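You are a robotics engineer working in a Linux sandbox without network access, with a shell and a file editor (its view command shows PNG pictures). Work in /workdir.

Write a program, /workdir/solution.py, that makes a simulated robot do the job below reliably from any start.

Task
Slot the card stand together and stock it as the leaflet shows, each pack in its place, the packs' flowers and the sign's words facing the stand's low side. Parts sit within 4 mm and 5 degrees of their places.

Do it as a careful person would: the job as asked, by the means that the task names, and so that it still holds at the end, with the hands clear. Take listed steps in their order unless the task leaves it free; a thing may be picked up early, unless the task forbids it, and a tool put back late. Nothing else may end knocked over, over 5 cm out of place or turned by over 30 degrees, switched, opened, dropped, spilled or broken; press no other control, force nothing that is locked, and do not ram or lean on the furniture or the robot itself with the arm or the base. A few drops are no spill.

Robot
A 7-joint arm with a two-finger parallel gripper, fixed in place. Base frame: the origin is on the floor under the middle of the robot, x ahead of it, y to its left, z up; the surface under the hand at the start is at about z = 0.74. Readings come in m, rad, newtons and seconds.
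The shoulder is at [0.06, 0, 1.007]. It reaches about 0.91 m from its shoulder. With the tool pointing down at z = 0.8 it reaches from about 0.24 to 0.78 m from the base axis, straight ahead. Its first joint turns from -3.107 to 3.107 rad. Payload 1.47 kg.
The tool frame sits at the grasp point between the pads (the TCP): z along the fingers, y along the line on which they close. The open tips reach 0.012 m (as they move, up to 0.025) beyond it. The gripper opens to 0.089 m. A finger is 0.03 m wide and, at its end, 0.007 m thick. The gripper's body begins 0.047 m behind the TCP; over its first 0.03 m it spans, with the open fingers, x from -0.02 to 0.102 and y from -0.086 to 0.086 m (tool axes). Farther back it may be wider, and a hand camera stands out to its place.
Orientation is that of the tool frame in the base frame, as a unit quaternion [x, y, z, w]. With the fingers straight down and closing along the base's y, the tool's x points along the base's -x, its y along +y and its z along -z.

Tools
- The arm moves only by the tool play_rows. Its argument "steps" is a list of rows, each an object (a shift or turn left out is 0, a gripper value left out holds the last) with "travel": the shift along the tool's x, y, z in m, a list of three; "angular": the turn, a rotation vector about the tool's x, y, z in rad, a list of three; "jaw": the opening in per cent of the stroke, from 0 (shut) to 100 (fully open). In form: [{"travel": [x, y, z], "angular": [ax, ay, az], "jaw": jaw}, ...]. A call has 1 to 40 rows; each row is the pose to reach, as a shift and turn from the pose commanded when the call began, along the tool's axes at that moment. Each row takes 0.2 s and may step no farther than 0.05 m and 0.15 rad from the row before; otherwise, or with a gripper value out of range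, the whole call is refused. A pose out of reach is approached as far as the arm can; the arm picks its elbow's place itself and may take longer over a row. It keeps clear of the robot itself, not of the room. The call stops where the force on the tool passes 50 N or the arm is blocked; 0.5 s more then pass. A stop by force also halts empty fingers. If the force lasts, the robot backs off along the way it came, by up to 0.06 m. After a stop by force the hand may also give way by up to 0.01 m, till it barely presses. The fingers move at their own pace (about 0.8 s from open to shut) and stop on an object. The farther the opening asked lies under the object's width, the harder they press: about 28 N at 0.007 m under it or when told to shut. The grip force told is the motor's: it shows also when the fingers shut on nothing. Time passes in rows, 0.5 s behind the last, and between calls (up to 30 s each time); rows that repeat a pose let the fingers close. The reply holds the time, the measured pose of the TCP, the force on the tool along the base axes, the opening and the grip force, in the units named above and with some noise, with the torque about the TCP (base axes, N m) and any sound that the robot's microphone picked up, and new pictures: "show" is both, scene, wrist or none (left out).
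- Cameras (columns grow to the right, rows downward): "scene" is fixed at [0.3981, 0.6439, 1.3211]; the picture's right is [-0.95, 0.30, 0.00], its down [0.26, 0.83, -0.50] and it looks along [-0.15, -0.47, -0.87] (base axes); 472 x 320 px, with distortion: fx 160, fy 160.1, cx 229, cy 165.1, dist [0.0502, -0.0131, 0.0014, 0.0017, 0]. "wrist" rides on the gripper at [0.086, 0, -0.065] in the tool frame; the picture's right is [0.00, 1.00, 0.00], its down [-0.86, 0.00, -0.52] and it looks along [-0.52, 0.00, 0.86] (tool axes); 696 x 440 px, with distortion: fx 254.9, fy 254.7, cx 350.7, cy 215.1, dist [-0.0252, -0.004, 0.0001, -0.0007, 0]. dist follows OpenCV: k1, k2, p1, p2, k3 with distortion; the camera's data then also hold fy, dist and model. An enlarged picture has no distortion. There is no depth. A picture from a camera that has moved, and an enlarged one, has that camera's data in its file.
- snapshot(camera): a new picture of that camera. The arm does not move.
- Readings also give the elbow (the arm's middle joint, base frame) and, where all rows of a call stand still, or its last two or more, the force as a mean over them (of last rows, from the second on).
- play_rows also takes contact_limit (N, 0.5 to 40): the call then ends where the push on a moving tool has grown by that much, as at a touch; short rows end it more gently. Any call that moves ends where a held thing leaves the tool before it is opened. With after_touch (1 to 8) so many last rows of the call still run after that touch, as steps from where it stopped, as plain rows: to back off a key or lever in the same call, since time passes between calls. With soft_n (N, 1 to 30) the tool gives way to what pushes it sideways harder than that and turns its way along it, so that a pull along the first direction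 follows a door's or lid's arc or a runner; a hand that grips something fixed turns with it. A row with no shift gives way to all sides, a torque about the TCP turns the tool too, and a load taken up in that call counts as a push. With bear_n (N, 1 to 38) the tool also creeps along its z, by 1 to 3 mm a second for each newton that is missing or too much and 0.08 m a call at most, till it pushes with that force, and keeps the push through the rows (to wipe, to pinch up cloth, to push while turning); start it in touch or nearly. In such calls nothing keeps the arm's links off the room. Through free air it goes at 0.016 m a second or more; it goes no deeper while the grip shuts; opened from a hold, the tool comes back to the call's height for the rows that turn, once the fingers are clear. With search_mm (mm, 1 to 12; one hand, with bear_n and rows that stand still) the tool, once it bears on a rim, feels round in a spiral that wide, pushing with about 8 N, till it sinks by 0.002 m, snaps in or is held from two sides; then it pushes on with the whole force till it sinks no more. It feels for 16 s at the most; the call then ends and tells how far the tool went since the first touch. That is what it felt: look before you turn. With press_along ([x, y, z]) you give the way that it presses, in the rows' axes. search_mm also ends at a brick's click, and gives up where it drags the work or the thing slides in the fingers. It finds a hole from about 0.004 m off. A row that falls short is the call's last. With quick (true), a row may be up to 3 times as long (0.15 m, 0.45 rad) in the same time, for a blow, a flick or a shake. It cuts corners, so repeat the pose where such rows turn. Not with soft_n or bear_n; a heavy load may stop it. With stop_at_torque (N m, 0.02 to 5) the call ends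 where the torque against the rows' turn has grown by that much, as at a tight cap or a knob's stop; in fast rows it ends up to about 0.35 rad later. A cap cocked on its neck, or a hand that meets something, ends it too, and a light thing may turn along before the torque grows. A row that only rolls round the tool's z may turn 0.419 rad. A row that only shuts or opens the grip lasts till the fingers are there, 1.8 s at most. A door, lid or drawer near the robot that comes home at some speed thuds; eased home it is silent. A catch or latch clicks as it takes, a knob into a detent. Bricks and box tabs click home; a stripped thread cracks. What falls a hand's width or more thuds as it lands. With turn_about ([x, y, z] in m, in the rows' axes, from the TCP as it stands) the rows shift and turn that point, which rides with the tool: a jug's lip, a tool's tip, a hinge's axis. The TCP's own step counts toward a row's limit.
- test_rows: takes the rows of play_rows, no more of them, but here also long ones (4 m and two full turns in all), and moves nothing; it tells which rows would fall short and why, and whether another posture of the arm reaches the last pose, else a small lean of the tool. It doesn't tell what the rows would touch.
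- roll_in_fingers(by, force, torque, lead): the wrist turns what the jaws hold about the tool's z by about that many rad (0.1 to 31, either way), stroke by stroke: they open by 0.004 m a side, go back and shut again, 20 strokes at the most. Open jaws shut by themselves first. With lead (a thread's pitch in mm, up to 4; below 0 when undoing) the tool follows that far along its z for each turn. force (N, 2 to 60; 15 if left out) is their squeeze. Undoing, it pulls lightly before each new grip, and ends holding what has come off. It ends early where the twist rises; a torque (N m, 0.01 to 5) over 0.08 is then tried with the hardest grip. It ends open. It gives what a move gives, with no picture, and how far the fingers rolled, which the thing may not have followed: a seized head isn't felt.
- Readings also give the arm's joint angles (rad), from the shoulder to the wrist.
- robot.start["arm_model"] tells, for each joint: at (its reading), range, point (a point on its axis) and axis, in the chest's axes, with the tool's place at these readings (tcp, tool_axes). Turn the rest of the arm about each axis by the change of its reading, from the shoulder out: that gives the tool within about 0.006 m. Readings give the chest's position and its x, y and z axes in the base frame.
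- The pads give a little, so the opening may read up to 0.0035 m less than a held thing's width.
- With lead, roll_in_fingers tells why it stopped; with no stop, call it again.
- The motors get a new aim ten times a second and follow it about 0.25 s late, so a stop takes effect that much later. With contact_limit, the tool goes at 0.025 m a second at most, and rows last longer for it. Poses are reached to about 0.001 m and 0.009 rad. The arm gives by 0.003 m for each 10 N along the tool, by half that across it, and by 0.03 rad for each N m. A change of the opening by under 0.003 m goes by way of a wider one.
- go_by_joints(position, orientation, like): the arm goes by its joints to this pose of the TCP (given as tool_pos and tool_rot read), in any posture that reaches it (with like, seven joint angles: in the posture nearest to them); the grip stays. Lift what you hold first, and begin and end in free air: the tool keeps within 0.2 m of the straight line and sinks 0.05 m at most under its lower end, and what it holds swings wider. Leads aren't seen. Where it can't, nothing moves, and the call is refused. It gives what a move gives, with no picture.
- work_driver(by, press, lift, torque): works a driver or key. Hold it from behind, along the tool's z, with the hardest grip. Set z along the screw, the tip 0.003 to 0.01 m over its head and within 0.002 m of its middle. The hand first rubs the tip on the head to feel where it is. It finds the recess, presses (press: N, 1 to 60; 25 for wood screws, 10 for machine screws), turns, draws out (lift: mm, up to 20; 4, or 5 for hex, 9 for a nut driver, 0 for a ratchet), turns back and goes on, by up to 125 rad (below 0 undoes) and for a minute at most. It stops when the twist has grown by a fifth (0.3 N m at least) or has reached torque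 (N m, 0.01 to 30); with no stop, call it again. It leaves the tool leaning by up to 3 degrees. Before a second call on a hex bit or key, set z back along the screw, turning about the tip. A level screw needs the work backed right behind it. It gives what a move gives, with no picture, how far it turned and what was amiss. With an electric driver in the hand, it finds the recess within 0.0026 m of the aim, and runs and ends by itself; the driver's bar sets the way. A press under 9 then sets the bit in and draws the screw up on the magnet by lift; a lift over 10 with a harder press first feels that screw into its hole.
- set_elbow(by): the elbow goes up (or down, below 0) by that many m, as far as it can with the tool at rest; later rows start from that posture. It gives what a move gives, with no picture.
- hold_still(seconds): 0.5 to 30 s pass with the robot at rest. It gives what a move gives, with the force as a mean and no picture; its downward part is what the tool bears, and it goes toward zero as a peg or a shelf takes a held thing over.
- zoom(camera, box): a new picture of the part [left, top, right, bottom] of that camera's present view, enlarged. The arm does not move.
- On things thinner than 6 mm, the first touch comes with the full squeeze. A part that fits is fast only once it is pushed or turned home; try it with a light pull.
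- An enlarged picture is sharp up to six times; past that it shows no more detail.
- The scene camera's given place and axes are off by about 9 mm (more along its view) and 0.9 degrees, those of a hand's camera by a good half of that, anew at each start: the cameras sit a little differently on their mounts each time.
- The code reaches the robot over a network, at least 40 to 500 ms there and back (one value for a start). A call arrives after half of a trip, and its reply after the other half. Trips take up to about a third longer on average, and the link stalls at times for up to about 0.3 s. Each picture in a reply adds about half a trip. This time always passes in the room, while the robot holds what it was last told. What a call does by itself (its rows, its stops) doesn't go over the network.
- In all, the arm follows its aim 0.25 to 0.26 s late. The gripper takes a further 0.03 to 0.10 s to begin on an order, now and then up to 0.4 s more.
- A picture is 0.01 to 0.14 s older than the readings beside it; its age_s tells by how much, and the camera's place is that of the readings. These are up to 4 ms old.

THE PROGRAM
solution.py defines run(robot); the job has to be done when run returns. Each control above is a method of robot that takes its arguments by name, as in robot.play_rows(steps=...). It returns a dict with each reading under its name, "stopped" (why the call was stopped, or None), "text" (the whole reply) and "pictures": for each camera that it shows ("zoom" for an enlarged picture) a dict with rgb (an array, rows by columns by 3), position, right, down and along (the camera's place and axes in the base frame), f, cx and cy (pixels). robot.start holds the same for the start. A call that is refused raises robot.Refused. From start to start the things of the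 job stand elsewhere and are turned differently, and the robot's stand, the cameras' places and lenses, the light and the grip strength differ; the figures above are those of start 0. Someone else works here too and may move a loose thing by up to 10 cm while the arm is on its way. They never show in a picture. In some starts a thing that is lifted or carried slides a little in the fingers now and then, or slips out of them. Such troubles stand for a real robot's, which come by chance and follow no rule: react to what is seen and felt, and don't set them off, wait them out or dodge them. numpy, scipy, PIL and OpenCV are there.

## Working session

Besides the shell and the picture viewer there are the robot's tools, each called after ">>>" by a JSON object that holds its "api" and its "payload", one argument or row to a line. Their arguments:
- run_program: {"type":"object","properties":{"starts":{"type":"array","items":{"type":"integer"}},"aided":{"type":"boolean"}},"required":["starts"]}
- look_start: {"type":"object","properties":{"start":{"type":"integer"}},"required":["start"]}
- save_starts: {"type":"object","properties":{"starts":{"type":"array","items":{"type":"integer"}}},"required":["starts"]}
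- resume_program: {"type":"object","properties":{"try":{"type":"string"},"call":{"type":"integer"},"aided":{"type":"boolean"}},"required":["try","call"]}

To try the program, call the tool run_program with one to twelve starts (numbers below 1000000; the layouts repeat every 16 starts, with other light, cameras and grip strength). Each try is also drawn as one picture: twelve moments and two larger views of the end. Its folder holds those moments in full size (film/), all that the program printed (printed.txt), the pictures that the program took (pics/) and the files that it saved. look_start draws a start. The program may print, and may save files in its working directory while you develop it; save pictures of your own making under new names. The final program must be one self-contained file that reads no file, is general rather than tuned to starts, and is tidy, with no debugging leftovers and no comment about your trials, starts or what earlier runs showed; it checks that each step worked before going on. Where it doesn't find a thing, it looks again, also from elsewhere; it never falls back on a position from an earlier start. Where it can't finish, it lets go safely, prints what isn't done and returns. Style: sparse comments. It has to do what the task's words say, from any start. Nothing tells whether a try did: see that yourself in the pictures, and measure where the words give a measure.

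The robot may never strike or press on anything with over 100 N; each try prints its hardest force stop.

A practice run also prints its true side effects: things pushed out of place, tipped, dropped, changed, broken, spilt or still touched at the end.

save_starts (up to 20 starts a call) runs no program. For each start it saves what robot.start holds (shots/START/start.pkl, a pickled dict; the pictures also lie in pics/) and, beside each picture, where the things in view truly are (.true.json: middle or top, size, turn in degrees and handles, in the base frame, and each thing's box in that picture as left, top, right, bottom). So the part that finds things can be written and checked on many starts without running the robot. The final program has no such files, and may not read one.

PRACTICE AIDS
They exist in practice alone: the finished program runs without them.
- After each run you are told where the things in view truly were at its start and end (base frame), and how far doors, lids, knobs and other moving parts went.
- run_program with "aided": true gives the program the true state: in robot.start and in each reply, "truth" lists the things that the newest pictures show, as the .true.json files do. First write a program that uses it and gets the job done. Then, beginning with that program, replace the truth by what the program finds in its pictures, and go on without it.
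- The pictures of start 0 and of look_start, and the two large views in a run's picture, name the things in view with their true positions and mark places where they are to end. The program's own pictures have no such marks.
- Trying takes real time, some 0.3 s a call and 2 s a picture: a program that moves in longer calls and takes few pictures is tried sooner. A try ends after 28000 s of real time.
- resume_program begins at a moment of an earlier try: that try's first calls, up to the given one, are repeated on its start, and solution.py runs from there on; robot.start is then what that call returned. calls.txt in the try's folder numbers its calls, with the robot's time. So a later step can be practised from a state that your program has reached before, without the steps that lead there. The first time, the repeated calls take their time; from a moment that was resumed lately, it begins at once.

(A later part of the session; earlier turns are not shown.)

```bash
cd /workdir && cat src/b_vision.py src/d_plan.py
```

```text
# ---------------------------------------------------------------- vision

LENS_SPREAD = np.array([6, 6, 12, 0.01, 0.01, 0.01, 0.001])


def smooth(image, sigma):
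    return cv2.GaussianBlur(image, (0, 0), sigma)


def edge_map(rgb, valid):
    """Edges of about equal weight, as doubled gradient angles in two channels."""
    soft = smooth(rgb, 0.8)
    gx, gy = (cv2.Sobel(soft, cv2.CV_32F, *d, scale=1 / 8) for d in ((1, 0), (0, 1)))
    ones = np.ones(3, np.float32)
    xx, yy, xy = (gx * gx) @ ones, (gy * gy) @ ones, (gx * gy) @ ones
    weight = valid / (0.6 * (xx + yy) + 0.6 * smooth(xx + yy, 1.5) + 25)
    return np.dstack([(xx - yy) * weight, 2 * xy * weight]).astype(np.float32)


class Lens:
    """What the hand camera's given place and focal length are off by."""

    def __init__(self):
        self.correct(np.zeros(7))

    def correct(self, error):
        self.error, self.pose, self.stretch = error, pose(error[:3], error[3:6]), 1 + error[6]


class View:
    def __init__(self, picture, gap, lens):
        self.rgb = picture['rgb'].astype(np.float32)
        self.given = frame(np.array(picture['position']) * 1000,
                           picture['right'], picture['down'], picture['along'])
        self.tool = self.given @ inverse(CAMERA)
        self.given_f = picture['f']
        self.centre = np.array([picture['cx'], picture['cy']]) - 0.5
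        self.size = np.array(self.rgb.shape[1::-1])
        self.lens = lens
        self.free = self._free_of_fingers(gap)
        self._edges = {}

    @property
    def pose(self):
        return self.given @ self.lens.pose

    @property
    def eye(self):
        return self.pose[:3, 3]

    @property
    def f(self):
        return self.given_f * self.lens.stretch

    def _free_of_fingers(self, gap):
        free = np.zeros(self.rgb.shape[:2], np.uint8)
        free[3:-3, 3:-3] = 1
        rim = 1.0 if self.lens.error.any() else 10.0
        for block in finger_blocks(gap, 99) + [block_points(BODY_BLOCKS[0], 99)]:
            hull = cv2.convexHull(self.project(apply(self.tool, block)).clip(-9999, 9999).astype(np.int32))
            cv2.fillConvexPoly(free, hull, 0)
            cv2.polylines(free, [hull], True, 0, int(rim * self.f / 50) + 1)
        return free

    def local(self, points):
        return (points - self.eye) @ self.pose[:3, :3]

    def project(self, points):
        q = self.local(points)
        return self.centre + self.f * q[..., :2] / np.maximum(q[..., 2:], 1.0)

    def lift_to(self, pixels, heights):
        rays = np.insert((pixels - self.centre) / self.f, 2, 1, axis=-1) @ self.pose[:3, :3].T
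        return self.eye + rays * ((heights - self.eye[2]) / rays[..., 2])[..., None]

    def scale_at(self, point):
        return self.f / max(self.local(point)[2], 40.0)

    def cell(self, pixels):
        i = np.rint(pixels).clip(0, self.size - 1).astype(int)
        return i[..., 1], i[..., 0]

    def sees(self, points, bodies):
        seen = self.free[self.cell(self.project(points))] > 0
        seen[seen] = in_sight(points[seen], self.eye, bodies)
        return seen

    def edges(self, blur):
        level = max(0, int(round(2 * np.log2(max(blur, 1.0)))))
        if not self._edges:
            self._edges[None] = edge_map(self.rgb, self.free)
        if level not in self._edges:
            self._edges[level] = smooth(self._edges[None], 2 ** (level / 2)) * 2 ** (level / 2)
        return self._edges[level]

    def edge_along(self, pixels, t, blur):
        e = self.edges(blur)[self.cell(pixels)]
        return e[..., 0] * (t[..., 1] ** 2 - t[..., 0] ** 2) - e[..., 1] * 2 * t[..., 0] * t[..., 1]

    def match(self, points, tangents, poses, blur):
        """How well the edge points lie on the picture's edges, for each pose."""
        turns = poses[:, :3, :3].transpose(0, 2, 1)
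        world = points @ turns + poses[:, None, :3, 3]
        pixels = self.project(world)
        along = unit(self.project(world + tangents @ turns) - pixels)
        return self.edge_along(pixels, along, blur * self.scale_at(world[0].mean(0))).mean(1)

    def without(self, bodies):
        """A copy that is blind along the edges of these bodies."""
        rest = copy(self)
        rest.free, rest._edges = self.free.copy(), {}
        for body in bodies:
            seen = Sighting(body, self, bodies)
            dashes = seen.points[:, None] + seen.tangents[:, None] * [[-2], [2]]
            cv2.polylines(rest.free, list(np.rint(self.project(apply(body.pose, dashes))).astype(np.int32)),
                          False, 0, 3)
        return rest

    def nearest_edges(self, pixels, normals, reach):
        """Offset to the likeliest edge along each normal, and that edge's contrast."""
        half = np.ceil(reach.max() * 1.5) + 1
        steps = np.arange(-half, half + 0.1, 0.5)
        along = normals[:, ::-1] * (1, -1)
        profile = 0
        for k in (-1.5, -0.5, 0.5, 1.5):
            at = (pixels + k * along)[:, None] + steps[:, None] * normals[:, None]
            profile = profile + cv2.remap(self.rgb, at.astype(np.float32), None, cv2.INTER_CUBIC,
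                                          borderMode=cv2.BORDER_REPLICATE) / 4
        slope = norm(profile[:, 3:] - profile[:, :-3]) / 1.5
        a, b, c = slope[:, :-2], slope[:, 1:-1], slope[:, 2:]
        offsets = steps[2:-3] + 0.25 + 0.25 * (a - c) / np.minimum(a - 2 * b + c, -1e-6)
        merit = ((b >= a) & (b > c)) * b ** 0.7 * np.exp(-0.5 * (offsets / reach[:, None]) ** 2)
        best = np.arange(len(b)), merit.argmax(1)
        return offsets[best].clip(-half, half), b[best] * (merit[best] > 0)


class Sighting:
    """The edge points of one body, and of those that ride on it, that one view shows."""

    def __init__(self, body, view, others, floor=-np.inf):
        self.view, rows = view, []
        for member in (body, *body.riders):
            shape, world = member.shape, member.points
            to_eye = unit(apply(inverse(member.pose), view.eye) - shape.points)
            facing = np.maximum((to_eye * shape.first).sum(1), (to_eye * shape.second).sum(1))
            keep = (facing > 0.08) & (world[:, 2] > floor)
            keep[keep] = view.sees(world[keep], [member] + [b for b in others if b is not member])
            into = inverse(body.pose) @ member.pose
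            rows.append((apply(into, shape.points[keep]), shape.tangents[keep] @ into[:3, :3].T,
                         np.where(shape.outer[keep], 1.0, 0.15)))
        self.points, self.tangents, self.weights = map(np.concatenate, zip(*rows))

    def scores(self, poses, blur):
        pick = slice(None, None, len(self.points) // 250 + 1)
        return len(self.points) * np.concatenate(
            [self.view.match(self.points[pick], self.tangents[pick], poses[i:i + 2000], blur)
             for i in range(0, len(poses), 2000)])

    def measure(self, T, reach):
        """Pixel misfits, their weights, and their derivatives by the body's and the lens's errors."""
        view = self.view
        world = apply(T, self.points)
        q, pixels = view.local(world), view.project(world)
        normals = unit(view.project(world + self.tangents @ T[:3, :3].T) - pixels)[:, ::-1] * (1, -1)
        scale = view.f / np.maximum(q[:, 2], 20)
        window = (reach * scale).clip(1.0, 25)
        misfit, contrast = view.nearest_edges(pixels, normals, window)
        slant = (normals * q[:, :2]).sum(1) / q[:, 2]
        pull = scale[:, None] * np.column_stack([normals, -slant])
        on_body = pull @ view.pose[:3, :3].T @ T[:3, :3]
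        slopes = np.column_stack([on_body, np.cross(self.points, on_body),
                                  -pull, -np.cross(q, pull), view.f * slant])
        clear = ((contrast - 3) / 6).clip(0, 1)
        spread = 0.6 + 0.15 * scale
        weights = self.weights * clear / spread ** 2 / (1 + (2 * misfit / window) ** 2) ** 2
        hits = clear * (abs(misfit) < 0.6 + 0.45 * scale)
        return misfit, weights, slopes, hits


def sightings_of(body, views, others, floor):
    found = [Sighting(body, view, others, floor) for view in views]
    return [s for s in found if len(s.points) >= 8]


def perturbed(T, twists, pivot):
    moves = np.tile(np.eye(4), (len(twists), 1, 1))
    moves[:, :3, :3] = Rotation.from_rotvec(twists[:, 3:]).as_matrix()
    moves[:, :3, 3] = twists[:, :3] + pivot - moves[:, :3, :3] @ pivot
    return T @ moves


def search(body, views, others, spread, floor=-np.inf, pivot=np.zeros(3), count=700, seeds=None):
    """Moves the body to the pose within about the spread whose edges match best."""
    sightings = sightings_of(body, views, others, floor)
    if not sightings:
        return
    random = np.random.default_rng(0)
    spread = np.array(spread, float)
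    best, blur = np.zeros((1, 6)) if seeds is None else seeds, spread[:3].max() / 3
    for share in (1, 0.35, 0.12) if seeds is None else (1, 1, 0.35, 0.12):
        twists = best[random.integers(len(best), size=count)] + random.normal(size=(count, 6)) * spread * share
        twists = np.vstack([best, twists])
        poses = perturbed(body.pose, twists, pivot)
        order = np.argsort(-sum(s.scores(poses, blur * share ** 0.7) for s in sightings))
        best = twists[order[:count // 60]]
    body.pose = poses[order[0]]


def fit(body, views, others, spread, floor=-np.inf, pivot=np.zeros(3), prior=None,
        reaches=(1.5, 1.0, 0.7, 0.5, 0.5)):
    """Refines the body's pose and notes what share of its edges the views bear out."""
    prior = body.pose if prior is None else prior
    about = np.eye(6)
    about[:3, 3:] = np.cross(pivot, np.eye(3))
    stiffness = about.T @ np.diag(1 / np.array(spread, float) ** 2) @ about
    sightings = sightings_of(body, views, others, floor)
    body.support = 0.0
    if not sightings:
        return body.support
    for reach in reaches:
        misfit, weights, slopes, hits = map(
            np.concatenate, zip(*(s.measure(body.pose, reach) for s in sightings)))
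        slopes, off = slopes[:, :6], inverse(prior) @ body.pose
        step = np.linalg.solve(slopes.T * weights @ slopes + stiffness,
                               slopes.T @ (weights * misfit) - stiffness @ np.r_[off[:3, 3], turn_of(off)])
        body.pose = body.pose @ pose(step[:3], step[3:])
    shares = np.concatenate([s.weights for s in sightings])
    body.support = hits @ shares / (shares.sum() + 2 * len(views) + 2)
    return body.support


def reconcile(lens, body, views, poses):
    """Sets the lens's errors and the body's pose so as to explain the pose that each view gave."""
    corners, first = body.shape.corners, body.pose
    seen = [view.project(apply(T, corners)) for view, T in zip(views, poses)]

    def misfit(x):
        lens.correct(x[:7].copy())
        body.pose = first @ pose(x[7:10], x[10:])
        return np.r_[np.ravel([view.project(body.corners) for view in views]) - np.ravel(seen),
                     0.1 * x[:7] / LENS_SPREAD]

    misfit(least_squares(misfit, np.zeros(13), x_scale='jac').x)


def calibrate(lens, bodies, views, floors, reaches):
    """Fits the lens's errors together with the poses of bodies that stand upright."""
    count = len(bodies)
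    stiffness = 1 / np.r_[np.tile([20, 20, 20, 0.01, 0.01, 0.1], count), LENS_SPREAD] ** 2
    for reach in reaches:
        matrix, pull = np.diag(stiffness), np.zeros(6 * count + 7)
        pull[-7:] = -stiffness[-7:] * lens.error
        for k, (body, floor) in enumerate(zip(bodies, floors)):
            index = np.r_[6 * k:6 * k + 6, -7:0]
            pull[index[3:5]] = stiffness[3:5] * np.cross(Z, body.pose[2, :3])[:2]
            for sighting in sightings_of(body, views, bodies, floor):
                misfit, weights, slopes, _ = sighting.measure(body.pose, reach)
                weights = weights / max(1.0, reach) ** 2
                matrix[np.ix_(index, index)] += slopes.T * weights @ slopes
                pull[index] += slopes.T @ (weights * misfit)
        step = np.linalg.solve(matrix, pull)
        for k, body in enumerate(bodies):
            body.pose = body.pose @ pose(step[6 * k:6 * k + 3], step[6 * k + 3:6 * k + 6])
        lens.correct(lens.error + step[-7:])


class EdgeField:
    """Edges on which several views agree, sampled on level planes over a patch of the table."""

    CELL = 2.0

    def __init__(self, views, patch, half_sizes):
        self.views = views
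        self.origin = patch @ pose((-half_sizes[0], -half_sizes[1], 0))
        self.cells = tuple(int(2 * h / self.CELL) for h in half_sizes)
        self._levels = {}

    def level(self, height):
        if height not in self._levels:
            self._levels[height] = self._gather(height)
        return self._levels[height]

    def _gather(self, height):
        fine = (self.cells[0] * 2, self.cells[1] * 2)
        grid = np.meshgrid(*(np.arange(n, dtype=np.float32) * self.CELL for n in self.cells))
        total = np.zeros((4, *self.cells[::-1]), np.float32)
        for view in self.views:
            plane = inverse(view.pose) @ self.origin @ pose(height * Z)
            lens = np.array([[view.f, 0, view.centre[0]], [0, view.f, view.centre[1]], [0, 0, 1]])
            warp = lens @ (plane[:3][:, [0, 1, 3]] * (self.CELL / 2, self.CELL / 2, 1))
            valid = cv2.warpPerspective(view.free, warp, fine, flags=cv2.WARP_INVERSE_MAP)
            x, y, w, h = cv2.boundingRect(valid[::2, ::2].copy())
            if min(w, h) < 4:
                continue
            crop = np.s_[y:y + h, x:x + w]
            rgb = cv2.warpPerspective(view.rgb, warp @ [[1, 0, 2 * x], [0, 1, 2 * y], [0, 0, 1]],
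                                      (2 * w, 2 * h), flags=cv2.WARP_INVERSE_MAP | cv2.INTER_LINEAR,
                                      borderMode=cv2.BORDER_REPLICATE)
            valid = valid[2 * y:2 * (y + h), 2 * x:2 * (x + w)]
            e = (smooth(edge_map(rgb, valid), 1.0) * valid[..., None])[::2, ::2]
            eye = apply(inverse(self.origin), view.eye)
            dx, dy = grid[0][crop] - float(eye[0]), grid[1][crop] - float(eye[1])
            upright = (e[..., 0] * (dy * dy - dx * dx) - e[..., 1] * 2 * dx * dy) / (dx * dx + dy * dy + 900)
            total[:, y:y + h, x:x + w] += (e[..., 0], e[..., 1], upright, valid[::2, ::2])
        return total[:3] / (total[3] + 1)

    def candidates(self, shape, rest, floor, count):
        """The best matching poses of a shape that rests so on the table, at any place and yaw."""
        points, tangents = apply(rest, shape.points), shape.tangents @ rest[:3, :3].T
        up = np.maximum(shape.first @ rest[2, :3], shape.second @ rest[2, :3]) > 0.9
        upright = (abs(tangents[:, 2]) > 0.9) & (np.ptp(points[:, 2]) > 30)
        use = np.flatnonzero((up | upright) & (points[:, 2] > floor))
        use = use[np.linspace(0, len(use) - 1, min(len(use), 90)).astype(int)]
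        heights = np.where(upright, np.round(points[:, 2] / 15 - 0.2) * 15, np.round(points[:, 2]))
        levels = [self.level(heights[i]) for i in use]
        pad = int(norm(points[:, :2]).max() / self.CELL) + 2
        columns, rows = self.cells
        best, best_yaw = np.zeros((2, rows, columns), np.float32)
        full = np.pi if shape in (PACK, SIGN) or shape.symmetric else 2 * np.pi
        full = full if rest[2, 2] > 0.9 else 2 * np.pi
        for yaw in np.linspace(0, full, int(full * pad / 1.5), endpoint=False):
            turn = pose(turn=yaw * Z)
            offsets = pad - np.rint(apply(turn, points[use]) / self.CELL).astype(int)
            score = np.zeros((rows + 2 * pad, columns + 2 * pad), np.float32)
            for (i, j, _), t, level in zip(offsets, apply(turn, tangents[use]), levels):
                score[j:j + rows, i:i + columns] += level[2] if abs(t[2]) > 0.9 else cv2.addWeighted(
                    level[0], t[1] ** 2 - t[0] ** 2, level[1], -2 * t[0] * t[1], 0)
            score = score[pad:-pad, pad:-pad]
            best_yaw[score > best] = yaw
            np.maximum(best, score, out=best)
        js, is_ = np.nonzero((best == cv2.dilate(best, np.ones((7, 7), np.uint8))) & (best > 0))
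        order = np.argsort(-best[js, is_])[:count]
        return [self.origin @ pose((i * self.CELL, j * self.CELL, 0), best_yaw[j, i] * Z) @ rest
                for i, j in zip(is_[order], js[order])]


def lines_in_space(views, heights, longest, within):
    """Straight edges that several views agree on, as pairs of ends, the surest first."""
    detector, found = cv2.createLineSegmentDetector(), []
    shares = np.linspace(0.05, 0.95, 7, dtype=np.float32)[:, None]
    for view in views:
        segments = [detector.detect(view.rgb[..., channel].astype(np.uint8))[0] for channel in (0, 2)]
        a, b = np.concatenate([s for s in segments if s is not None]).reshape(-1, 2, 2).transpose(1, 0, 2)
        strength = view.edge_along(a[:, None] + shares * (b - a)[:, None], unit(b - a)[:, None], 1).mean(1)
        merit = strength * (strength > 0.3) * norm(b - a) * within(view.lift_to((a + b) / 2, heights[0]))
        for k in np.argsort(-merit)[:min(70, (merit > 6).sum())]:
            ends = [view.lift_to(end, heights) for end in (a[k], b[k])]
            i, j = np.nonzero(norm(ends[0][:, None] - ends[1]) < longest)
            score = np.zeros(len(i))
            for other in sorted(views, key=lambda v: norm(v.eye - ends[0][0]))[:6]:
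                if other is not view:
                    p, q = other.project(ends[0])[i, None], other.project(ends[1])[j, None]
                    score += other.edge_along(p + shares * (q - p), unit(q - p), 1).mean(1).clip(0) ** 2
            if len(score) and score.max() > 0.35:
                best = score.argmax()
                found.append((score[best] * merit[k] ** 0.5, ends[0][i[best]], ends[1][j[best]]))
    return [np.array(line[1:]) for line in sorted(found, key=lambda line: -line[0])]


def poses_along(shape, line, views, floor, count):
    """The best matching poses, with scores, that lay one of the shape's edges on the line."""
    poses = []
    for (p, q), edge, order in product((line, line[::-1]), shape.long_edges, (1, -1)):
        a, b = edge[::order]
        if norm(b - a) > 0.8 * norm(q - p):
            twists = np.outer(np.radians(np.arange(0, 360, 6)), np.r_[0, 0, 0, unit(b - a)])
            poses.append(perturbed(pose(p) @ turning(unit(b - a), unit(q - p)) @ pose(-a), twists, a))
    poses = np.concatenate(poses or [np.zeros((0, 4, 4))])
    poses = poses[(poses[:, 2, :3] @ shape.corners.T).min(1) + poses[:, 2, 3] > floor]
    if not len(poses):
        return []
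    pick = np.flatnonzero(shape.outer)[::shape.outer.sum() // 60 + 1]
    scores = sum(view.match(shape.points[pick], shape.tangents[pick], poses, 2.5)
                 for view in sorted(views, key=lambda v: norm(v.eye - line[0]))[:5])
    return [(scores[k], poses[k]) for k in np.argsort(-scores)[:count]]


class Watch:
    """A close-up of a part's corner as it was grasped, which tells later whether it has slid."""

    def __init__(self, body, view, others, axis):
        self.in_hand, self.axis = inverse(view.tool) @ body.pose, axis
        self.sighting = Sighting(body, view, others)
        self.misfit, _, _, hits = self.sighting.measure(body.pose, 0.5)
        self.clear = hits > 0.9
        self.width = body.shape.size @ axis

    def has_slid(self, view, others):
        sighting, T = copy(self.sighting), view.tool @ self.in_hand
        sighting.view = view
        if not self.clear.any():
            return False
        misfit, weights, slopes, _ = sighting.measure(T, 0.5)
        watched = self.clear & view.sees(apply(T, sighting.points), others)
        drift = (misfit - self.misfit) / norm(slopes[:, :3])
        across = watched & (abs(sighting.tangents @ self.axis) > 0.9)
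        if across.sum() > 2 and ((abs(drift) < 0.3) & (weights > 0))[across].mean() < 0.4:
            return True
        outward = drift * np.sign(slopes[:, :3] @ self.axis * (sighting.points @ self.axis))
        flanks = [watched & ~across & (weights > 0) & (side * sighting.points @ self.axis > 0.49 * self.width)
                  for side in (1, -1)]
        return (min(flank.sum() for flank in flanks) > 3
                and abs(sum(np.median(outward[flank]) for flank in flanks)) > 0.17 + 0.007 * self.width)


def colours_on(body, points, normal, view, others):
    """Colours of those points of one face that the view shows and does not overexpose."""
    world = apply(body.pose, points)
    seen = view.sees(world, [b for b in others if b is not body])
    seen &= unit(view.eye - world) @ body.pose[:3, :3] @ normal > 0.2
    colours = view.rgb[view.cell(view.project(world[seen]))]
    return colours[colours.max(1) < 250]


def tint_of(rgb):
    """Colour without brightness, as a complex number whose angle is the hue."""
    return np.log(rgb + 8) @ np.exp(2j * np.pi / 3 * np.arange(3))


# ---------------------------------------------------------------- the leaflet

@dataclass
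class Grip:
    """How an upright part is held for fitting, in its own axes."""
    tip: tuple
    camera_side: np.ndarray
    leans: tuple
    slack: float
    watched: list

    @property
    def axis(self):
        return abs(np.cross(self.camera_side, Z))

    def mirrored(self):
        flip = np.array([1, -1, 1])
        return replace(self, tip=self.tip * flip, camera_side=self.camera_side * flip, watched=self.watched * flip)

    def tool(self, lean, width):
        return hand_at(self.tip, self.camera_side, lean) @ pose(-tip_reach(width) * Z)


@dataclass
class Step:
    """A part's seat in the stand, and the offsets from it that the part passes on its way in.

    At the height `halt` it is checked for having caught at one end. Where the hand has no room
    to go all the way, it is let go at the height `drop`, bowed forward by `bow` degrees.
    """
    name: str
    shape: Shape
    seat: tuple
    way: list
    colour: str = ''
    halt: float = 0.0
    drop: float = 0.0
    bow: float = 0.0
    part: Body = None
    misses: int = 0

    def seat_on(self, foot):
        return foot.pose @ pose(self.seat + SLOT_FLOOR * Z)

    def pose_at(self, foot, offset):
        mouth = pose((4 if self.shape is SIGN else 11) * Z)
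        return self.seat_on(foot) @ pose(offset) @ mouth @ pose(turn=-np.radians(self.bow) * Y) @ inverse(mouth)

    def is_seated(self, foot):
        seat = Body(self.shape, self.seat_on(foot))
        off = self.part.middle - seat.middle
        turn = min(apart(twin.pose, seat.pose)[1] for twin in self.part.twins)
        return norm(off) < 3.3 and off[2] < 2.2 and turn < min(np.radians(4.5), 5 / self.shape.radius)


SLOT_FLOOR = 2.5
GRIPS = {SIDE: Grip((26, 0, 89), X, (0, 10), 8, [(50, 0, 102), (52, 0, 0)]),
         SHELF: Grip((0, 0, 0), Y, (15, 7), 9, [(0, 90, 9)]),
         TALL_PANEL: Grip((0, 0, 73), Y, (25, 35, 10, 40), 8, [(0, 93, 91)]),
         LOW_PANEL: Grip((0, 0, 50), Y, (0, 8), 3, [(0, -90, 61)]),
         DIVIDER: Grip((-7.5, 0, 44), X, (8, 0), 6, [(9.5, 0, 40)]),
         PACK: Grip((0, 5, 80), -Y, (0, 15, 30, 40), 7, [(0, -33, 105)]),
         SIGN: Grip((0, 54, 32), -Y, (40,), 3, [(0, -60, 45)])}
HUES = {'pink': -10, 'green': 80, 'yellow': 49, 'blue': -150, 'purple': -68, 'orange': 33}
TIERS = (('front', 'pink', 'green'), ('middle', 'yellow', 'blue'), ('back', 'purple', 'orange'))


def leaflet():
    steps = [Step(f'{name} side', SIDE, (0, y, 0), [(0, 0, 21)])
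             for name, y in (('left', 83.5), ('right', -83.5))]
    tiers = [(name, colours, 26 * i - 26, 30 * i + 42) for i, (name, *colours) in enumerate(TIERS)]
    steps += [Step(f'{name} shelf', SHELF, (x, 0, z), [(0, 0, 38)], halt=28) for name, _, x, z in tiers]
    for name, _, x, z in tiers:
        way = [(2, 0, 28)] if name == 'back' else [(-2.5, 0, 57), (0.7, 0, 50), (0.7, 0, 28)]
        steps.append(Step(f'{name} tall panel', TALL_PANEL, (x + 13, 0, z - 23.3), way + [(0, 0, 20)]))
    steps.append(Step('low panel', LOW_PANEL, (-39, 0, 18.7), [(-2, 0, 28), (0, 0, 20)], drop=10, bow=2.5))
    steps += [Step(f'{name} divider', DIVIDER, (x, 0, z + 0.5), [(-2, 0, 50), (0, 0, 36), (0, 0, 14)])
              for name, _, x, z in tiers]
    for _, colours, x, z in tiers:
        steps += [Step(f'{colour} pack', PACK, (x, 41.75 * side, z + 9),
                       [(-2.5, 2.5 * side, 42), (0, -0.8 * side, 34)], colour)
                  for colour, side in zip(colours, (1, -1))]
    return steps + [Step('sign', SIGN, (-69, 0, 0), [(0, 0, 21)], drop=10, bow=3.5)]
```

```bash
cd /workdir && cat src/e_scene.py src/f_grasp.py
```

```text
# ---------------------------------------------------------------- what stands where

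TABLE = 740.0
MAT_TOP, TABLE_TOP = -1.5, -11.0  # from the underside of the foot's model
RACK_RESTS = {PACK: 1, TALL_PANEL: 1, SIDE: 1, SHELF: 6, LOW_PANEL: 1, SIGN: 1, DIVIDER: 2}
SURE = 0.75


def gap_between(body, other):
    if norm(body.middle - other.middle) > body.shape.radius + other.shape.radius:
        return np.inf
    return other.distance(body.points).min()


def carry(bodies, move):
    for body in bodies:
        body.pose = move @ body.pose


def face_points(x, ys, zs):
    return np.array([(x, y, z) for y in ys for z in zs], float)


class Scene:
    def __init__(self, foot):
        self.foot, self.loose, self.placed, self.fixtures = foot, [], [], []
        self.mat = None

    @property
    def stand(self):
        return [self.foot] + self.placed

    @property
    def things(self):
        return self.stand + self.loose

    @property
    def bodies(self):
        return self.things + self.fixtures

    @property
    def level(self):
        return self.foot.pose[2, 3]

    @property
    def top(self):
        return max([self.level + SIDE.size[2]] + [b.corners[:, 2].max() for b in self.things])

    # ---- room

    def off_mat(self, points):
        return (abs(apply(inverse(self.mat.pose), points)) - self.mat.shape.size / 2)[:, :2].max(1)

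    def clearance(self, points, ignored=None, enough=12.0):
        """Distance of the points from all things; what lies far off the mat counts as unknown ground."""
        beyond = self.off_mat(points)
        ground = np.where(beyond < 0, MAT_TOP - 1, TABLE_TOP + (beyond - 80).clip(0) * 0.8)
        least = min(enough, (points[:, 2] - self.level - ground).min())
        points = points[points[:, 2] < self.top + enough]
        for body in self.bodies:
            if body is not ignored and least > 0:
                low, high = body.corners.min(0) - least, body.corners.max(0) + least
                near = points
                for axis in (2, 1, 0):
                    near = near[(near[:, axis] > low[axis]) & (near[:, axis] < high[axis])]
                least = body.distance(near).min(initial=least)
        return least

    def lift_needed(self, points, berth):
        """How far the points must rise to pass over all that is within the berth of them."""
        lift = self.level + (15 if self.fixtures else SIDE.size[2]) - points[:, 2].min()
        for body in self.bodies:
            centre, sizes, angle = cv2.minAreaRect(body.corners[:, :2].astype(np.float32))
            q = apply(inverse(pose((*centre, 0), np.radians(angle) * Z)), points)
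            near = (abs(q[:, :2]) < np.array(sizes) / 2 + berth).all(1)
            if near.any():
                lift = max(lift, body.corners[:, 2].max() - points[near, 2].min())
        return lift

    def share_seen(self, body, eye):
        return in_sight(body.points, eye, self.bodies).mean()

    # ---- the kit as it is laid out

    def find_mat(self, view, away):
        """The mat is the patch that has the colour seen round the foot."""
        ring = apply(self.foot.pose, np.array([(x, y, 0) for x in (-100, -9, 82) for y in range(-120, 121, 10)
                                               if x != -9 or abs(y) == 120], float))
        tint, cells = tint_of(smooth(view.rgb, 1.5)), view.cell(view.project(ring))
        alike = (abs(tint - tint_of(np.median(view.rgb[cells], 0))) < 0.15) & (view.free > 0)
        labels = cv2.connectedComponents(cv2.dilate(alike.astype(np.uint8), np.ones((3, 3), np.uint8)))[1]
        pixels = np.argwhere(alike & (labels == np.median(labels[cells])))[:, ::-1]
        points = np.vstack([view.lift_to(pixels, self.level), ring])
        centre, sizes, angle = cv2.minAreaRect(points[:, :2].astype(np.float32))
        turn = np.radians(angle) + (np.pi / 2 if sizes[0] > sizes[1] else 0)
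        turn += np.pi * (heading(turn) @ away < 0)
        self.mat = Body(slab(*np.minimum(np.sort(sizes), (600, 1100)), MAT_TOP, TABLE_TOP),
                        pose((*centre, self.level), turn * Z))

    def rack_top(self, shape):
        return self.level + RACKS[shape][0].span[1] + 1

    def refit(self, body, views):
        return fit(body, views, self.bodies, (2, 2, 2, 0.02, 0.02, 0.03), self.rack_top(body.shape))

    def locate_near(self, shape, T, views):
        body, turn = Body(shape, T), 3 / norm(shape.size[:2] / 2)
        others = [b for b in self.things if norm(b.middle - body.middle) > 1]
        search(body, views, others, (2, 2, 2, 0.01, 0.01, turn), self.rack_top(shape), count=300)
        fit(body, views, others, (2, 2, 2, 0.02, 0.02, 0.03), self.rack_top(shape))
        return body

    def find_racked(self, shape, count, field, views):
        found = []
        for T in field.candidates(shape, pose(RACK_RESTS[shape] * Z), 13, 80):
            if len(found) < count + 10 and all(gap_between(Body(shape, T), b) > 1 for b in self.things):
                found.append(self.locate_near(shape, T, views))
        for _ in range(count):
            best = max(found, key=lambda b: b.support, default=None)
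            if best is None or best.support < 0.68:
                return
            self.loose.append(best)
            found = [b for b in found if gap_between(b, best) > 1]
            for body in found:
                if norm(body.middle - best.middle) < 120:
                    self.refit(body, views)

    def add_fixtures(self):
        depth, length, _ = self.mat.shape.size
        self.fixtures = [Body(slab(12, length, 20, x=depth / 2 + 4), self.mat.pose)]
        for body in self.loose:
            base = pose((*body.pose[:2, 3], self.level), yaw_of(body.pose) * Z)
            self.fixtures += [Body(shape, base) for shape in RACKS[body.shape]]

    # ---- colours and print

    def share_printed(self, body, views, probes, normal, plain, plain_normal):
        """The share of the probes whose colour is not that of the plain card, if they are seen."""
        differs = []
        for view in views:
            ground = colours_on(body, plain, plain_normal, view, self.bodies)
            if len(ground) > 2:
                card, colours = np.median(ground, 0), colours_on(body, probes, normal, view, self.bodies)
                differs += list((abs(tint_of(colours) - tint_of(card)) > 0.45 * abs(tint_of(card))) if normal[0] < 0
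                                else colours.sum(1) < 0.8 * card.sum())
        return np.mean(differs) if len(differs) > 10 else None

    def print_agrees(self, body, views):
        """From 0 to over 1: how well the print lies where the model has it, the picture on -x."""
        if body.shape is SIGN:
            front = self.share_printed(body, views, face_points(-2, range(-58, 59, 4), (20, 37)), -X,
                                       face_points(0, range(-50, 51, 10), [45]), Z)
            return 0.45 if front is None else front
        margin = ((-32, 32), range(70, 101, 5))
        front = self.share_printed(body, views, face_points(-9, range(-20, 21, 4), (85, 90)), -X,
                                   face_points(-9, *margin), -X)
        back = self.share_printed(body, views, face_points(9, (-25, -23, -21, 21, 23, 25), range(56, 61)), X,
                                  face_points(9, *margin), X)
        return (0.45 if front is None else front) + min(back or 0, 0.25)

    def orient(self, body, views, flips):
        """Turns the model over so that it faces as the thing does."""
        first, ranked = replace(body), []
        for flip in flips:
            body.pose = first.flipped(flip).pose
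            merit = fit(body, views, self.bodies, (1, 1, 1, 0.01, 0.01, 0.01), pivot=body.shape.middle)
            if body.shape in (PACK, SIGN):
                merit += 0.3 * self.print_agrees(body, views)
            ranked.append((merit + 0.004 * (body.pose[2, 2] + (not ranked)), body.pose, body.support))
        note('orient', body.shape.name, [round(r[0], 3) for r in ranked])  #dbg
        _, body.pose, body.support = max(ranked, key=lambda entry: entry[0])

    def hue_of(self, pack, views):
        rim = np.arange(70, 101, 5)
        patches = [(face_points(0, range(-25, 26, 5), [105]), Z)]
        for side in (1, -1):
            patches += [(face_points(9 * side, (-32, 32), rim), side * X),
                        (face_points(0, [37 * side], rim), side * Y)]
        return np.angle(sum(tint_of(colours_on(pack, *patch, view, self.bodies)).sum()
                            for patch in patches for view in views))

    def name_packs(self, views):
        packs = [b for b in self.loose if b.shape is PACK and not b.colour]
        names = [name for name in HUES if name not in [b.colour for b in self.things]]
        hues = [self.hue_of(pack, views) for pack in packs]
        note('hues', np.degrees(hues))  #dbg
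        misses = wrap(np.subtract.outer(hues, np.radians([HUES[name] for name in names]))) ** 2
        for i, j in zip(*linear_sum_assignment(misses)):
            packs[i].colour = names[j]

    # ---- things that have moved

    def track_stand(self, views, held=()):
        """Follows a small shift of the stand; tells whether the stand was seen."""
        others, spread = self.bodies[1:] + list(held), (2, 2, 0.3, 0.001, 0.001, 0.02)
        foot = replace(self.foot)
        search(foot, views, others, spread, self.level + 3, count=300)
        fit(foot, views, others, spread, self.level + 3, prior=self.foot.pose)
        note('  foot', round(foot.support, 2), show(inverse(self.foot.pose) @ foot.pose))  #dbg
        if foot.support > SURE:
            carry(self.stand, pose(foot.pose[:3, 3], yaw_of(foot.pose) * Z) @ inverse(self.foot.pose))
        return foot.support > SURE

    def relocate(self, views, held=()):
        """Finds the stand after a large shift, and whether the mat went with it."""
        before, stand = self.foot.pose, replace(self.foot, riders=tuple(self.placed))
        shifts = np.arange(-120, 121, 6)
        seeds = np.array([(x, y, 0, 0, 0, turn) for x, y, turn in product(shifts, shifts, np.arange(-8, 9) * 0.05)])
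        search(stand, views, self.stand, (4, 4, 0.1, 0, 0, 0.03), self.level + 3, count=2000, seeds=seeds)
        carry(self.stand, stand.pose @ inverse(before))
        if not self.track_stand(views, held):
            carry(self.stand, before @ inverse(self.foot.pose))
            return False
        move = self.foot.pose @ inverse(before)
        if apart(before, self.foot.pose)[0] > 6 and 0 <= sum(
                self.locate_near(b.shape, move @ b.pose, views).support
                - self.locate_near(b.shape, b.pose, views).support for b in self.loose):
            note('mat moved', show(inverse(before) @ self.foot.pose))  #dbg
            carry(self.loose + self.fixtures + [self.mat], move)
        return True

    def is_as_known(self, view):
        """Whether the things in view, taken together, are where they are thought to be."""
        group = replace(self.foot, riders=tuple(self.things[1:]))
        support = fit(group, [view], self.bodies[1:], np.full(6, 1e-4), reaches=(0.7,))
        note('  group', round(support, 2))  #dbg
        return support > 0.6

    def measure(self, body, views, reach, ignored=None):
        others = [b for b in self.bodies if b not in (body, ignored)]
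        arms = np.sqrt((body.shape.size ** 2).sum() - body.shape.size ** 2) / 2
        spread = reach * np.r_[1, 1, 1, 1 / arms]
        near = replace(body)
        search(body, views, others, spread, pivot=body.shape.middle)
        for guess in (near, body):
            fit(guess, views, others, spread, pivot=body.shape.middle)
        if near.support > body.support - 0.03:
            body.pose, body.support = near.pose, near.support

    def settle(self, body):
        """Sets a model squarely on the mat if that is how the thing rests."""
        up = np.round(body.pose[2, :3])
        square = pose(body.middle) @ turning(body.pose[:3, :3] @ unit(up), Z) @ pose(-body.middle) @ body.pose
        sink = apply(square, body.shape.corners)[:, 2].min() - self.level - MAT_TOP
        if norm(up) == 1 and abs(sink) < 2 and norm(apply(square, body.shape.corners) - body.corners).max() < 1.5:
            body.pose = shifted(square, -0.5 * sink * Z)

    def find_strays(self, shape, views):
        """Likely poses of a part that may lie anywhere and anyhow, the likeliest first."""
        blind = [view.without(self.things) for view in views]
        lines = lines_in_space(blind, self.level + np.arange(TABLE_TOP, 230, 3), 2 * shape.radius,
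                               lambda points: self.off_mat(points) < 200)
        guesses = [guess for line in lines[:60]
                   for guess in poses_along(shape, line, blind, self.level + TABLE_TOP - 3, 2)]
        found = []
        for _, T in sorted(guesses, key=lambda guess: -guess[0])[:25]:
            body = Body(shape, T)
            self.measure(body, blind, 2)
            if body.support > 0.6 and all(gap_between(body, other) > -3 for other in self.bodies):
                found.append(body)
        found.sort(key=lambda body: -body.support)
        found = [b for k, b in enumerate(found) if all(norm(b.middle - other.middle) > 5 for other in found[:k])]
        [note('  stray', round(b.support, 2), show(inverse(self.foot.pose) @ b.pose)) for b in found[:4]]  #dbg
        return found


# ---------------------------------------------------------------- where to hold and where to set down

STEEPEST = np.radians(62)
TIPPED = [np.array([i * 0.77, 0, j * 0.64]) for i in (1, -1) for j in (1, -1)]
RESTS = {SIDE: [Z, -X], SHELF: [Z, -Z, *TIPPED], DIVIDER: [Z, X, -X, Y, -Y], PACK: [Z, Y, -Y, -X, X],
         TALL_PANEL: [Z, Y, -Y, -Z], LOW_PANEL: [Z, Y, -Y, X, -X], SIGN: [Z, Y, -Y, X, -X]}


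@dataclass(eq=False)
class Hold:
    """The tool's pose in a part's axes, the width between the pads, and how wide they come and go."""
    tool: np.ndarray
    width: float
    opening: float
    grip: Grip = None


def way_out(tool):
    """The steepest way along which the open fingers leave a thing."""
    return unit(Z - tool[:3, 1] * tool[2, 1])


@lru_cache(maxsize=None)
def pinches(shape):
    """Places where the pads can close on a part, from its faces or its edges: (point, axis, width)."""
    found, ring = [], np.insert(shape.loops[0], 2, np.mean(shape.span), axis=1) @ shape.basis
    depths = np.arange(0.5, FULL_GAP - 8, 0.25)
    for a, b in zip(ring, np.roll(ring, -1, 0)):
        inward = np.cross(Z, unit(b - a) @ shape.basis.T) @ shape.basis
        count = int(norm(b - a) / 14 + 0.6)
        for point in a + np.outer(np.arange(count) + 0.5, b - a) / max(count, 1):
            across = depths[shape.distance(point + np.outer(depths, inward)) > 0].min(initial=np.inf)
            found.append((point + min(6, across / 2) * inward, shape.basis[2], np.ptp(shape.span)))
            if across < FULL_GAP and inward.sum() > 0:
                found.append((point + across / 2 * inward, inward, across))
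    return found


class Planner:
    def __init__(self, scene, kinematics):
        self.scene, self.kinematics = scene, kinematics

    def has_room(self, body, T, hold, margin):
        """Whether the hand can come to the body at this pose, shut, open and leave."""
        tool = T @ hold.tool
        opened = apply(tool, hand_points(hold.opening))
        sweep = [apply(tool, hand_points(hold.width))] + [opened + d * way_out(tool) for d in (0, 12, 28, 50)]
        return all(self.scene.clearance(points, body, margin) >= margin for points in sweep)

    def fitting_hold(self, step, body):
        """The pose of the body's model and a hold with which it can go straight to its seat, or None."""
        k, scene, shape, usual = self.kinematics, self.scene, step.shape, GRIPS[step.shape]
        width, seat = shape.size @ usual.axis, step.pose_at(scene.foot, step.drop * Z)
        poses = sorted((b.pose for b in body.twins if b.pose[2, 2] > 0.6), key=lambda T: apart(T, seat)[1])
        for (reaches, margin, slack), T, grip, lean, rise in product(
                ((k.reaches_easily, 1.4, 14), (k.reaches, 1.2, 8), (k.reaches, 0.5, 4)),
                poses, (usual, usual.mirrored()), usual.leans, (0, 2, 3.5, 5)):
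            hold = Hold(shifted(grip.tool(lean, width), rise * Z), width, width + slack, grip)
            grasp, seated = T @ hold.tool, seat @ hold.tool
            if (angle_between(grasp[:3, 2], -Z) < STEEPEST
                    and scene.clearance(apply(seated, hand_points(width + grip.slack)), step.part) > grip.slack / 6
                    and self.has_room(step.part, T, hold, margin)
                    and reaches(grasp, shifted(grasp, (shape.size[2] + 15) * Z), seated)):
                return T, hold
        return None

    def lowered(self, body, point, axis, width, direction, side):
        """The deepest hold at this pinch that has room, with its pad area, or None."""
        tool = body.pose @ frame(point, np.cross(side * axis, direction), side * axis, direction)
        up, pad = way_out(tool), (PAD + tip_reach(width) * Z) @ tool[:3, :3].T
        leading = pad[pad @ up < (pad @ up).min() + 2].mean(0)
        tool = shifted(tool, -leading + ((leading - pad) @ up).max() * up)
        lowest = apply(tool, hand_points(width))[:, 2].min() - self.scene.level - MAT_TOP - 0.3
        for sink, slack in product(np.unique(np.minimum((14, 8, 4, 1), lowest / up[2]))[::-1], (12, 6)):
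            hold = Hold(inverse(body.pose) @ shifted(tool, -sink * up), width, min(width + slack, FULL_GAP))
            pads = [apply(hold.tool, PAD + (0, y * (width / 2 - 0.6), tip_reach(width))) for y in (1, -1)]
            area = (np.maximum(*map(body.shape.distance, pads)) < 0).sum()
            if (area >= 14 and body.shape.distance(apply(hold.tool, hand_points(hold.opening))).min() > 2
                    and self.has_room(body, body.pose, hold, 1.2)):
                return hold, area
        return None

    def holds_for(self, body, up):
        """Holds on a stray part with which it can be set down with that axis up, the best first."""
        options, now_up = [], body.pose[2, :3]
        for point, axis, width in pinches(body.shape):
            first = unit(np.cross(axis, np.roll(axis, 1)))
            for angle, side in product(np.radians(np.arange(0, 360, 15)), (1, -1)):
                direction = first * np.cos(angle) + np.cross(axis, first) * np.sin(angle)
                leans = angle_between(direction, -now_up), angle_between(direction, -up)
                if max(leans) < STEEPEST:
                    cost = norm(point - body.shape.centroid) / 60 + np.square(leans).sum()
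                    options.append((cost, point, axis, width, direction, side))
        options.sort(key=lambda option: option[0])
        holds = ((cost, self.lowered(body, *pinch)) for cost, *pinch in options[:500])
        holds = ((cost - 0.5 * np.log(min(found[1], 300)), found[0]) for cost, found in holds
                 if found and self.kinematics.reaches(body.pose @ found[0].tool))
        ranked = [(cost - 0.5 * self.kinematics.reaches_easily(body.pose @ hold.tool), hold)
                  for cost, hold in islice(holds, 30)]
        return [hold for _, hold in sorted(ranked, key=lambda entry: entry[0])]

    def spots(self, body, up):
        """Poses that rest the body on free mat with that axis up, roomy and near ones first."""
        scene, shape, cell = self.scene, body.shape, 2
        size = scene.mat.shape.size[:2]
        corner = scene.mat.pose @ pose((*-size / 2, 0))
        free = np.zeros((size[::-1] / cell).astype(int), np.uint8)
        free[8:-8, 12:-1] = 1
        for other in scene.bodies:
            if other is not body:
                outline = apply(inverse(corner), other.corners)[:, :2] / cell
                cv2.fillConvexPoly(free, cv2.convexHull(outline.astype(np.int32)), 0)
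        room = cv2.distanceTransform(free, cv2.DIST_L2, 5) * cell
        places, ranked = np.argwhere(room[::7, ::7] > 12)[:, ::-1] * 7 * cell, []
        for yaw in np.arange(8) * np.pi / 4:
            rest = pose(turn=yaw * Z) @ turning(unit(up), Z) @ pose(-shape.middle)
            height = scene.level + MAT_TOP - corner[2, 3] - apply(rest, shape.corners)[:, 2].min()
            cells = ((places[:, None] + apply(rest, shape.points[::4])[:, :2]) / cell).astype(int)
            cells = cells.clip(0, np.array(room.shape[::-1]) - 1)
            turn = apart(corner @ rest, body.pose)[1]
            for place, least in zip(places, room[cells[..., 1], cells[..., 0]].min(1)):
                if least > 10:
                    T = corner @ shifted(rest, (*place, height))
                    way = norm(apply(T, shape.middle)[:2] - body.middle[:2])
                    ranked.append((0.06 * way + 4 * turn - min(least, 36), T))
        return [T for _, T in sorted(ranked, key=lambda entry: entry[0])]

    def spot_for(self, step, hold, up):
        body, tried = step.part, []
        if angle_between(hold.tool[:3, 2], -unit(up)) > STEEPEST:
            return None
        for T in self.spots(body, up):
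            if len(tried) < 60 and all(np.dot(apart(T, other), (1, 100)) > 40 for other in tried):
                tried.append(T)
                if (self.has_room(body, shifted(T, 3 * Z), hold, 3 if body.shape is not SHELF else 0.5)
                        and self.kinematics.reaches_easily(T @ hold.tool, shifted(T, 80 * Z) @ hold.tool)
                        and (up[2] < 1 or self.fitting_hold(step, replace(body, pose=T)))):
                    return T
        return None

    def turning_hold(self, step):
        """A hold with which a stray part can be set down so that it is handier, or None."""
        for up in RESTS[step.shape]:
            for hold in self.holds_for(step.part, unit(up))[step.misses:][:6]:
                if self.spot_for(step, hold, up) is not None:
                    return hold
        return None
```

```bash
cd /workdir && cat dev/tail_debug.py dev/load.py dev/ed.py dev/lg.sh dev/rep.sh dev/pics.py dev/plan_test.py; ls runs/015_start0 runs/015_start0/film
```

```text
# ---- development harness
import builtins, pickle, time, traceback, base64, zlib
np.set_printoptions(precision=2, suppress=True, linewidth=200, legacy='1.25')
_log, _jobs, _states, RESUME, UNTIL = [], [], [], None, None
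_SH = {s.name: s for s in (FOOT, SIDE, SHELF, TALL_PANEL, LOW_PANEL, DIVIDER, PACK, SIGN)}
def show(T): return '%s %s' % (T[:3, 3], np.degrees(turn_of(T)))
def note(*a): builtins.print(*a, file=_log[0], flush=True)
def print(*a): note('!!', *a, 'call', _jobs[0].arm.robot.calls, 'pic', len(_states)); builtins.print(*a)
def _pack(b):
    s = b.shape
    return (s.name if s.name in _SH else (*s.size[:2], s.span[1], s.span[0], *s.middle[:2]), b.pose.copy(), b.colour, b.support)
def _unpack(b): return Body(_SH[b[0]] if isinstance(b[0], str) else slab(*b[0]), b[1].copy(), b[2], b[3])
def _state(j):
    s, a = j.scene, j.arm
    d = dict(call=a.robot.calls, gap=a.gap, lens=a.lens.error.copy(), truth=a.robot.truth, biases=list(a.biases[-12:]), step=(j.open_steps() + [j.steps[-1]])[0].name,
             held=j.held and _pack(j.held), in_hand=j.held and inverse(j.hold.tool), kin=dict(a.kinematics.__dict__), cam={k: a.camera[k] for k in ('f', 'cx', 'cy')})
    if s:
        d.update(foot=_pack(s.foot), mat=s.mat and _pack(s.mat), **{k: [_pack(b) for b in getattr(s, k)] for k in ('loose', 'placed', 'fixtures')},
                 parts=[t.part and (s.things.index(t.part) if t.part in s.things else _pack(t.part)) for t in j.steps])
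    return d
def _scene(d):
    s = Scene(_unpack(d['foot'])); s.mat = d['mat'] and _unpack(d['mat'])
    for k in ('loose', 'placed', 'fixtures'): setattr(s, k, [_unpack(b) for b in d[k]])
    return s
def _steps(d, s):
    steps = leaflet()
    for t, p in zip(steps, d['parts']): t.part = p and (s.things[p] if isinstance(p, int) else _unpack(p))
    return steps
_run, _init, _picture, _complete, _set_up = run, Job.__init__, Arm.picture, Job.complete, Job.set_up
def _job_init(self, robot):
    _jobs.append(self)
    if not RESUME: return _init(self, robot)
    d = pickle.loads(zlib.decompress(base64.b64decode(RESUME)))
    a = self.arm = Arm.__new__(Arm); a.robot, a.reply, a.lens, a.biases = robot, robot.start, Lens(), d['biases']
    a.lens.correct(d['lens']); a.camera = dict(d['cam'], rgb=np.zeros((440, 696, 3)))
    a.kinematics = self.kinematics = Kinematics.__new__(Kinematics); a.kinematics.__dict__ = d['kin']
    a.reply = robot.hold_still(seconds=0.5); a.aim = a.pose
    self.scene = _scene(d); self.planner = Planner(self.scene, a.kinematics); self.steps = _steps(d, self.scene)
    self.held = self.hold = self.watch = None
    Job.set_up = lambda self: None
def _new_picture(self, *a, **k):
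    v = _picture(self, *a, **k); j = _jobs[0]
    _states.append(dict(_state(j), who=[f.name for f in traceback.extract_stack()[-5:-1]]))
    if j.held and self.robot.truth and _states[-1]['who'][-1] in ('close_up', 'measure_in_hand'):
        T = v.tool @ inverse(j.hold.tool); m = apply(T, j.held.shape.middle)
        t = min(self.robot.truth, key=lambda t: norm(np.array(t['centre']) * 1000 - m))
        off = (np.array(t['centre']) * 1000 - m + np.mean(self.biases, 0)[:3]) @ T[:3, :3]
        if 2 < norm(off) < 30: note('    TRUE SLIP', t['name'], off, t.get('tilt'))
    return v
def _new_complete(self, step):
    if step.name == UNTIL: raise Setback('until')
    _complete(self, step)
    pickle.dump(_states, open('states.pkl', 'wb'))
Job.__init__, Arm.picture, Job.complete = _job_init, _new_picture, _new_complete
class _Spy:
    def __init__(s, r): s.r, s.calls, s.truth, s.start, s.Refused, s.f = r, 0, None, r.start, r.Refused, open('replies.txt', 'w')
    def __getattr__(s, n):
        def call(**k):
            s.calls += 1
            try: r = getattr(s.r, n)(**k)
            except s.Refused as e:
                builtins.print(s.calls, n, 'REFUSED', e, file=s.f, flush=True); note('REFUSED', n, e); raise
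            s.truth = r.get('truth')
            builtins.print(s.calls, n, [f.name for f in traceback.extract_stack()[-5:-1] if f.name != 'move'], len(k.get('steps', ())), {q: r.get(q) for q in ('clock', 'tool_pos', 'force', 'finger_gap', 'grip_force', 'joint angles', 'stopped')},
                           [l for l in r['text'].split('\n') if 'sound' in l.lower() or 'hear' in l.lower() or 'short' in l.lower()], file=s.f, flush=True)
            return r
        return call
def run(robot):
    _log.append(open('log.txt', 'w')); t = time.time()
    try: _run(_Spy(robot))
    except Exception:
        note(traceback.format_exc()); builtins.print(traceback.format_exc()[-400:])
    builtins.print('real', round(time.time() - t), 'cpu', round(time.process_time()))
    pickle.dump(_states, open('states.pkl', 'wb'))
import pickle,time,sys,numpy as np
np.set_printoptions(precision=2,suppress=True,linewidth=170)
import glob
for f in sorted(glob.glob('/workdir/src/[a-z]_*.py')):
    exec(open(f).read())
exec(open('/workdir/dev/tail_debug.py').read()); print=note=builtins.print; Job.__init__=_init; Arm.picture=_picture
def draw(view,bodies,others=None,floor=-1e9,scale=1):
    im=cv2.resize(view.rgb.astype(np.uint8),None,fx=scale,fy=scale,interpolation=cv2.INTER_CUBIC)
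    for b in bodies:
        s=Sighting(b,view,others or bodies,floor)
        for p in view.project(apply(b.pose,s.points)):
            cv2.circle(im,tuple(np.rint(((p+.5)*scale-.5)*16).astype(int)),12,(255,0,0),-1,cv2.LINE_AA,4)
    return im
def save(name,ims,cols):
    h=max(i.shape[0] for i in ims);w=max(i.shape[1] for i in ims)
    out=np.zeros((h*((len(ims)+cols-1)//cols),w*cols,3),np.uint8)
    for k,i in enumerate(ims): out[k//cols*h:k//cols*h+i.shape[0],k%cols*w:k%cols*w+i.shape[1]]=i
    cv2.imwrite(name,out[...,::-1])
def show(T): return '%s %s'%(T[:3,3],np.degrees(turn_of(T)))
import json,os
SH={s.name:s for s in (FOOT,SIDE,SHELF,TALL_PANEL,LOW_PANEL,DIVIDER,PACK,SIGN)}
unpack=_unpack; scene_of=_scene
def load_run(run):
    d=glob.glob('/workdir/runs/'+run)[0]; S=pickle.load(open(d+'/states.pkl','rb'))
    files=sorted(glob.glob(d+'/pics/*zoom.png'),key=lambda f:int(os.path.basename(f).split('_')[0]))
    files=files[len(files)-len(S):]
    for s,f in zip(S,files): s['file']=f
    return S
def view_of(s,lens=None):
    p=json.load(open(s['file'][:-3]+'json')); p['rgb']=cv2.imread(s['file'])[...,::-1]
    if lens is None: lens=Lens(); lens.correct(s['lens'])
    return View(p,s['gap'],lens)
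KL=np.array([1,1,1,1e3,1e3,1e3,1e3])
import re
class F:
    def __init__(s,n):
        import glob
        s.p=glob.glob('/workdir/src/%s*.py'%n)[0]; s.t=open(s.p).read()
    def r(s,a,b):
        assert s.t.count(a)==1,(s.t.count(a),a); s.t=s.t.replace(a,b); s.w(); return s
    def between(s,a,b,new):
        i=s.t.index(a); j=s.t.index(b,i+1) if b else len(s.t); s.t=s.t[:i]+new+s.t[j:]; s.w(); return s
    def w(s): open(s.p,'w').write(s.t)
#!/bin/bash
# lg.sh RUN from-regex to-regex
sed -n "/$2/,/$3/p" /workdir/runs/$1/log.txt | sed -E 's/ +/ /g; s/\[ /[/g; s/ \]/]/g; s/(\.[0-9])[0-9]+([] ,])/\1\2/2g; s/stopped in row/stop/' | cut -c1-${4:-150}
#!/bin/bash
sed -n "$2,$3p" /workdir/runs/$1/replies.txt | sed -E "s/'(clock|tool_pos|force|finger_gap|grip_force|joint angles|stopped)': //g; s/None,? ?//g; s/[',]//g; s/play_rows/pr/; s/_new_picture picture//; s/the force on the tool changed.*got//" | cut -c1-${4:-200}
exec(open('/workdir/dev/load.py').read())
S=load_run(sys.argv[1])
if len(sys.argv)<=4:
    print(*['%d:%s:%s'%(i,'/'.join(s['who'][-3:]).replace('/glances/look_at','').replace('advance/',''),s['call']) for i,s in enumerate(S) if int(sys.argv[2])<=i<=int(sys.argv[3])]); sys.exit()
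cols,scale,mark=int(sys.argv[2]),float(sys.argv[3]),int(sys.argv[4]); ims=[]
for i in map(int,sys.argv[5:]):
    s=S[i]; v=view_of(s); B=O=[]
    if mark:
        sc=scene_of(s); B=sc.things; O=sc.bodies
        if s['held']: h=unpack(s['held']); h.pose=v.tool@s['in_hand']; B=B+[h]; O=O+[h]
    ims.append(draw(v,B,O,scale=scale))
save('/tmp/m.png',ims,cols)
exec(open('/workdir/dev/lay.py').read())
def kit(n):
    k,foot=layout(n); sc=Scene(Body(FOOT,foot)); sc.mat=Body(slab(332,856,MAT_TOP,TABLE_TOP),foot@pose((-20,-4,0)))
    cols=iter(['purple','yellow','orange','pink','green','blue'])
    for sh,L in RACKED.items():
        for x,y,z,a in L: sc.loose.append(Body(sh,foot@pose((x,y,z),(a+np.pi*(sh is SIGN))*Z),next(cols) if sh is PACK else '',1))
    sc.add_fixtures(); return k,sc,Planner(sc,k)
def assign(st,sc,k):
    st.part=min((b for b in sc.loose if (b.shape,b.colour)==(st.shape,st.colour)),key=lambda b:norm(b.middle-k.shoulder))
def place(st,sc):
    sc.loose.remove(st.part); st.part.pose=st.seat_on(sc.foot); sc.placed.append(st.part)
if __name__=='__main__' and 'plan_test' in sys.argv[0]:
  for n in (0,3,4,5,6,10,11,12):
    k,sc,pl=kit(n); out=[]; t=time.time()
    for st in leaflet():
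        assign(st,sc,k); r=pl.fitting_hold(st,st.part)
        out.append('NONE' if r is None else '%d%s/%d'%(round(np.degrees(angle_between(r[1].tool[:3,2],-Z))),'m'*(r[1].grip is not GRIPS[st.shape]),r[1].opening-r[1].width+.1))
        place(st,sc)
    print(n,*out,round(time.time()-t,1))
runs/015_start0:
calls.txt
film
film.png
log.txt
pics
printed.txt
replies.txt
solution.py
states.pkl

runs/015_start0/film:
00_0s.png
01_31s.png
02_68s.png
03_113s.png
04_176s.png
05_219s.png
06_309s.png
07_389s.png
08_540s.png
09_673s.png
10_890s.png
11_945s.png
```

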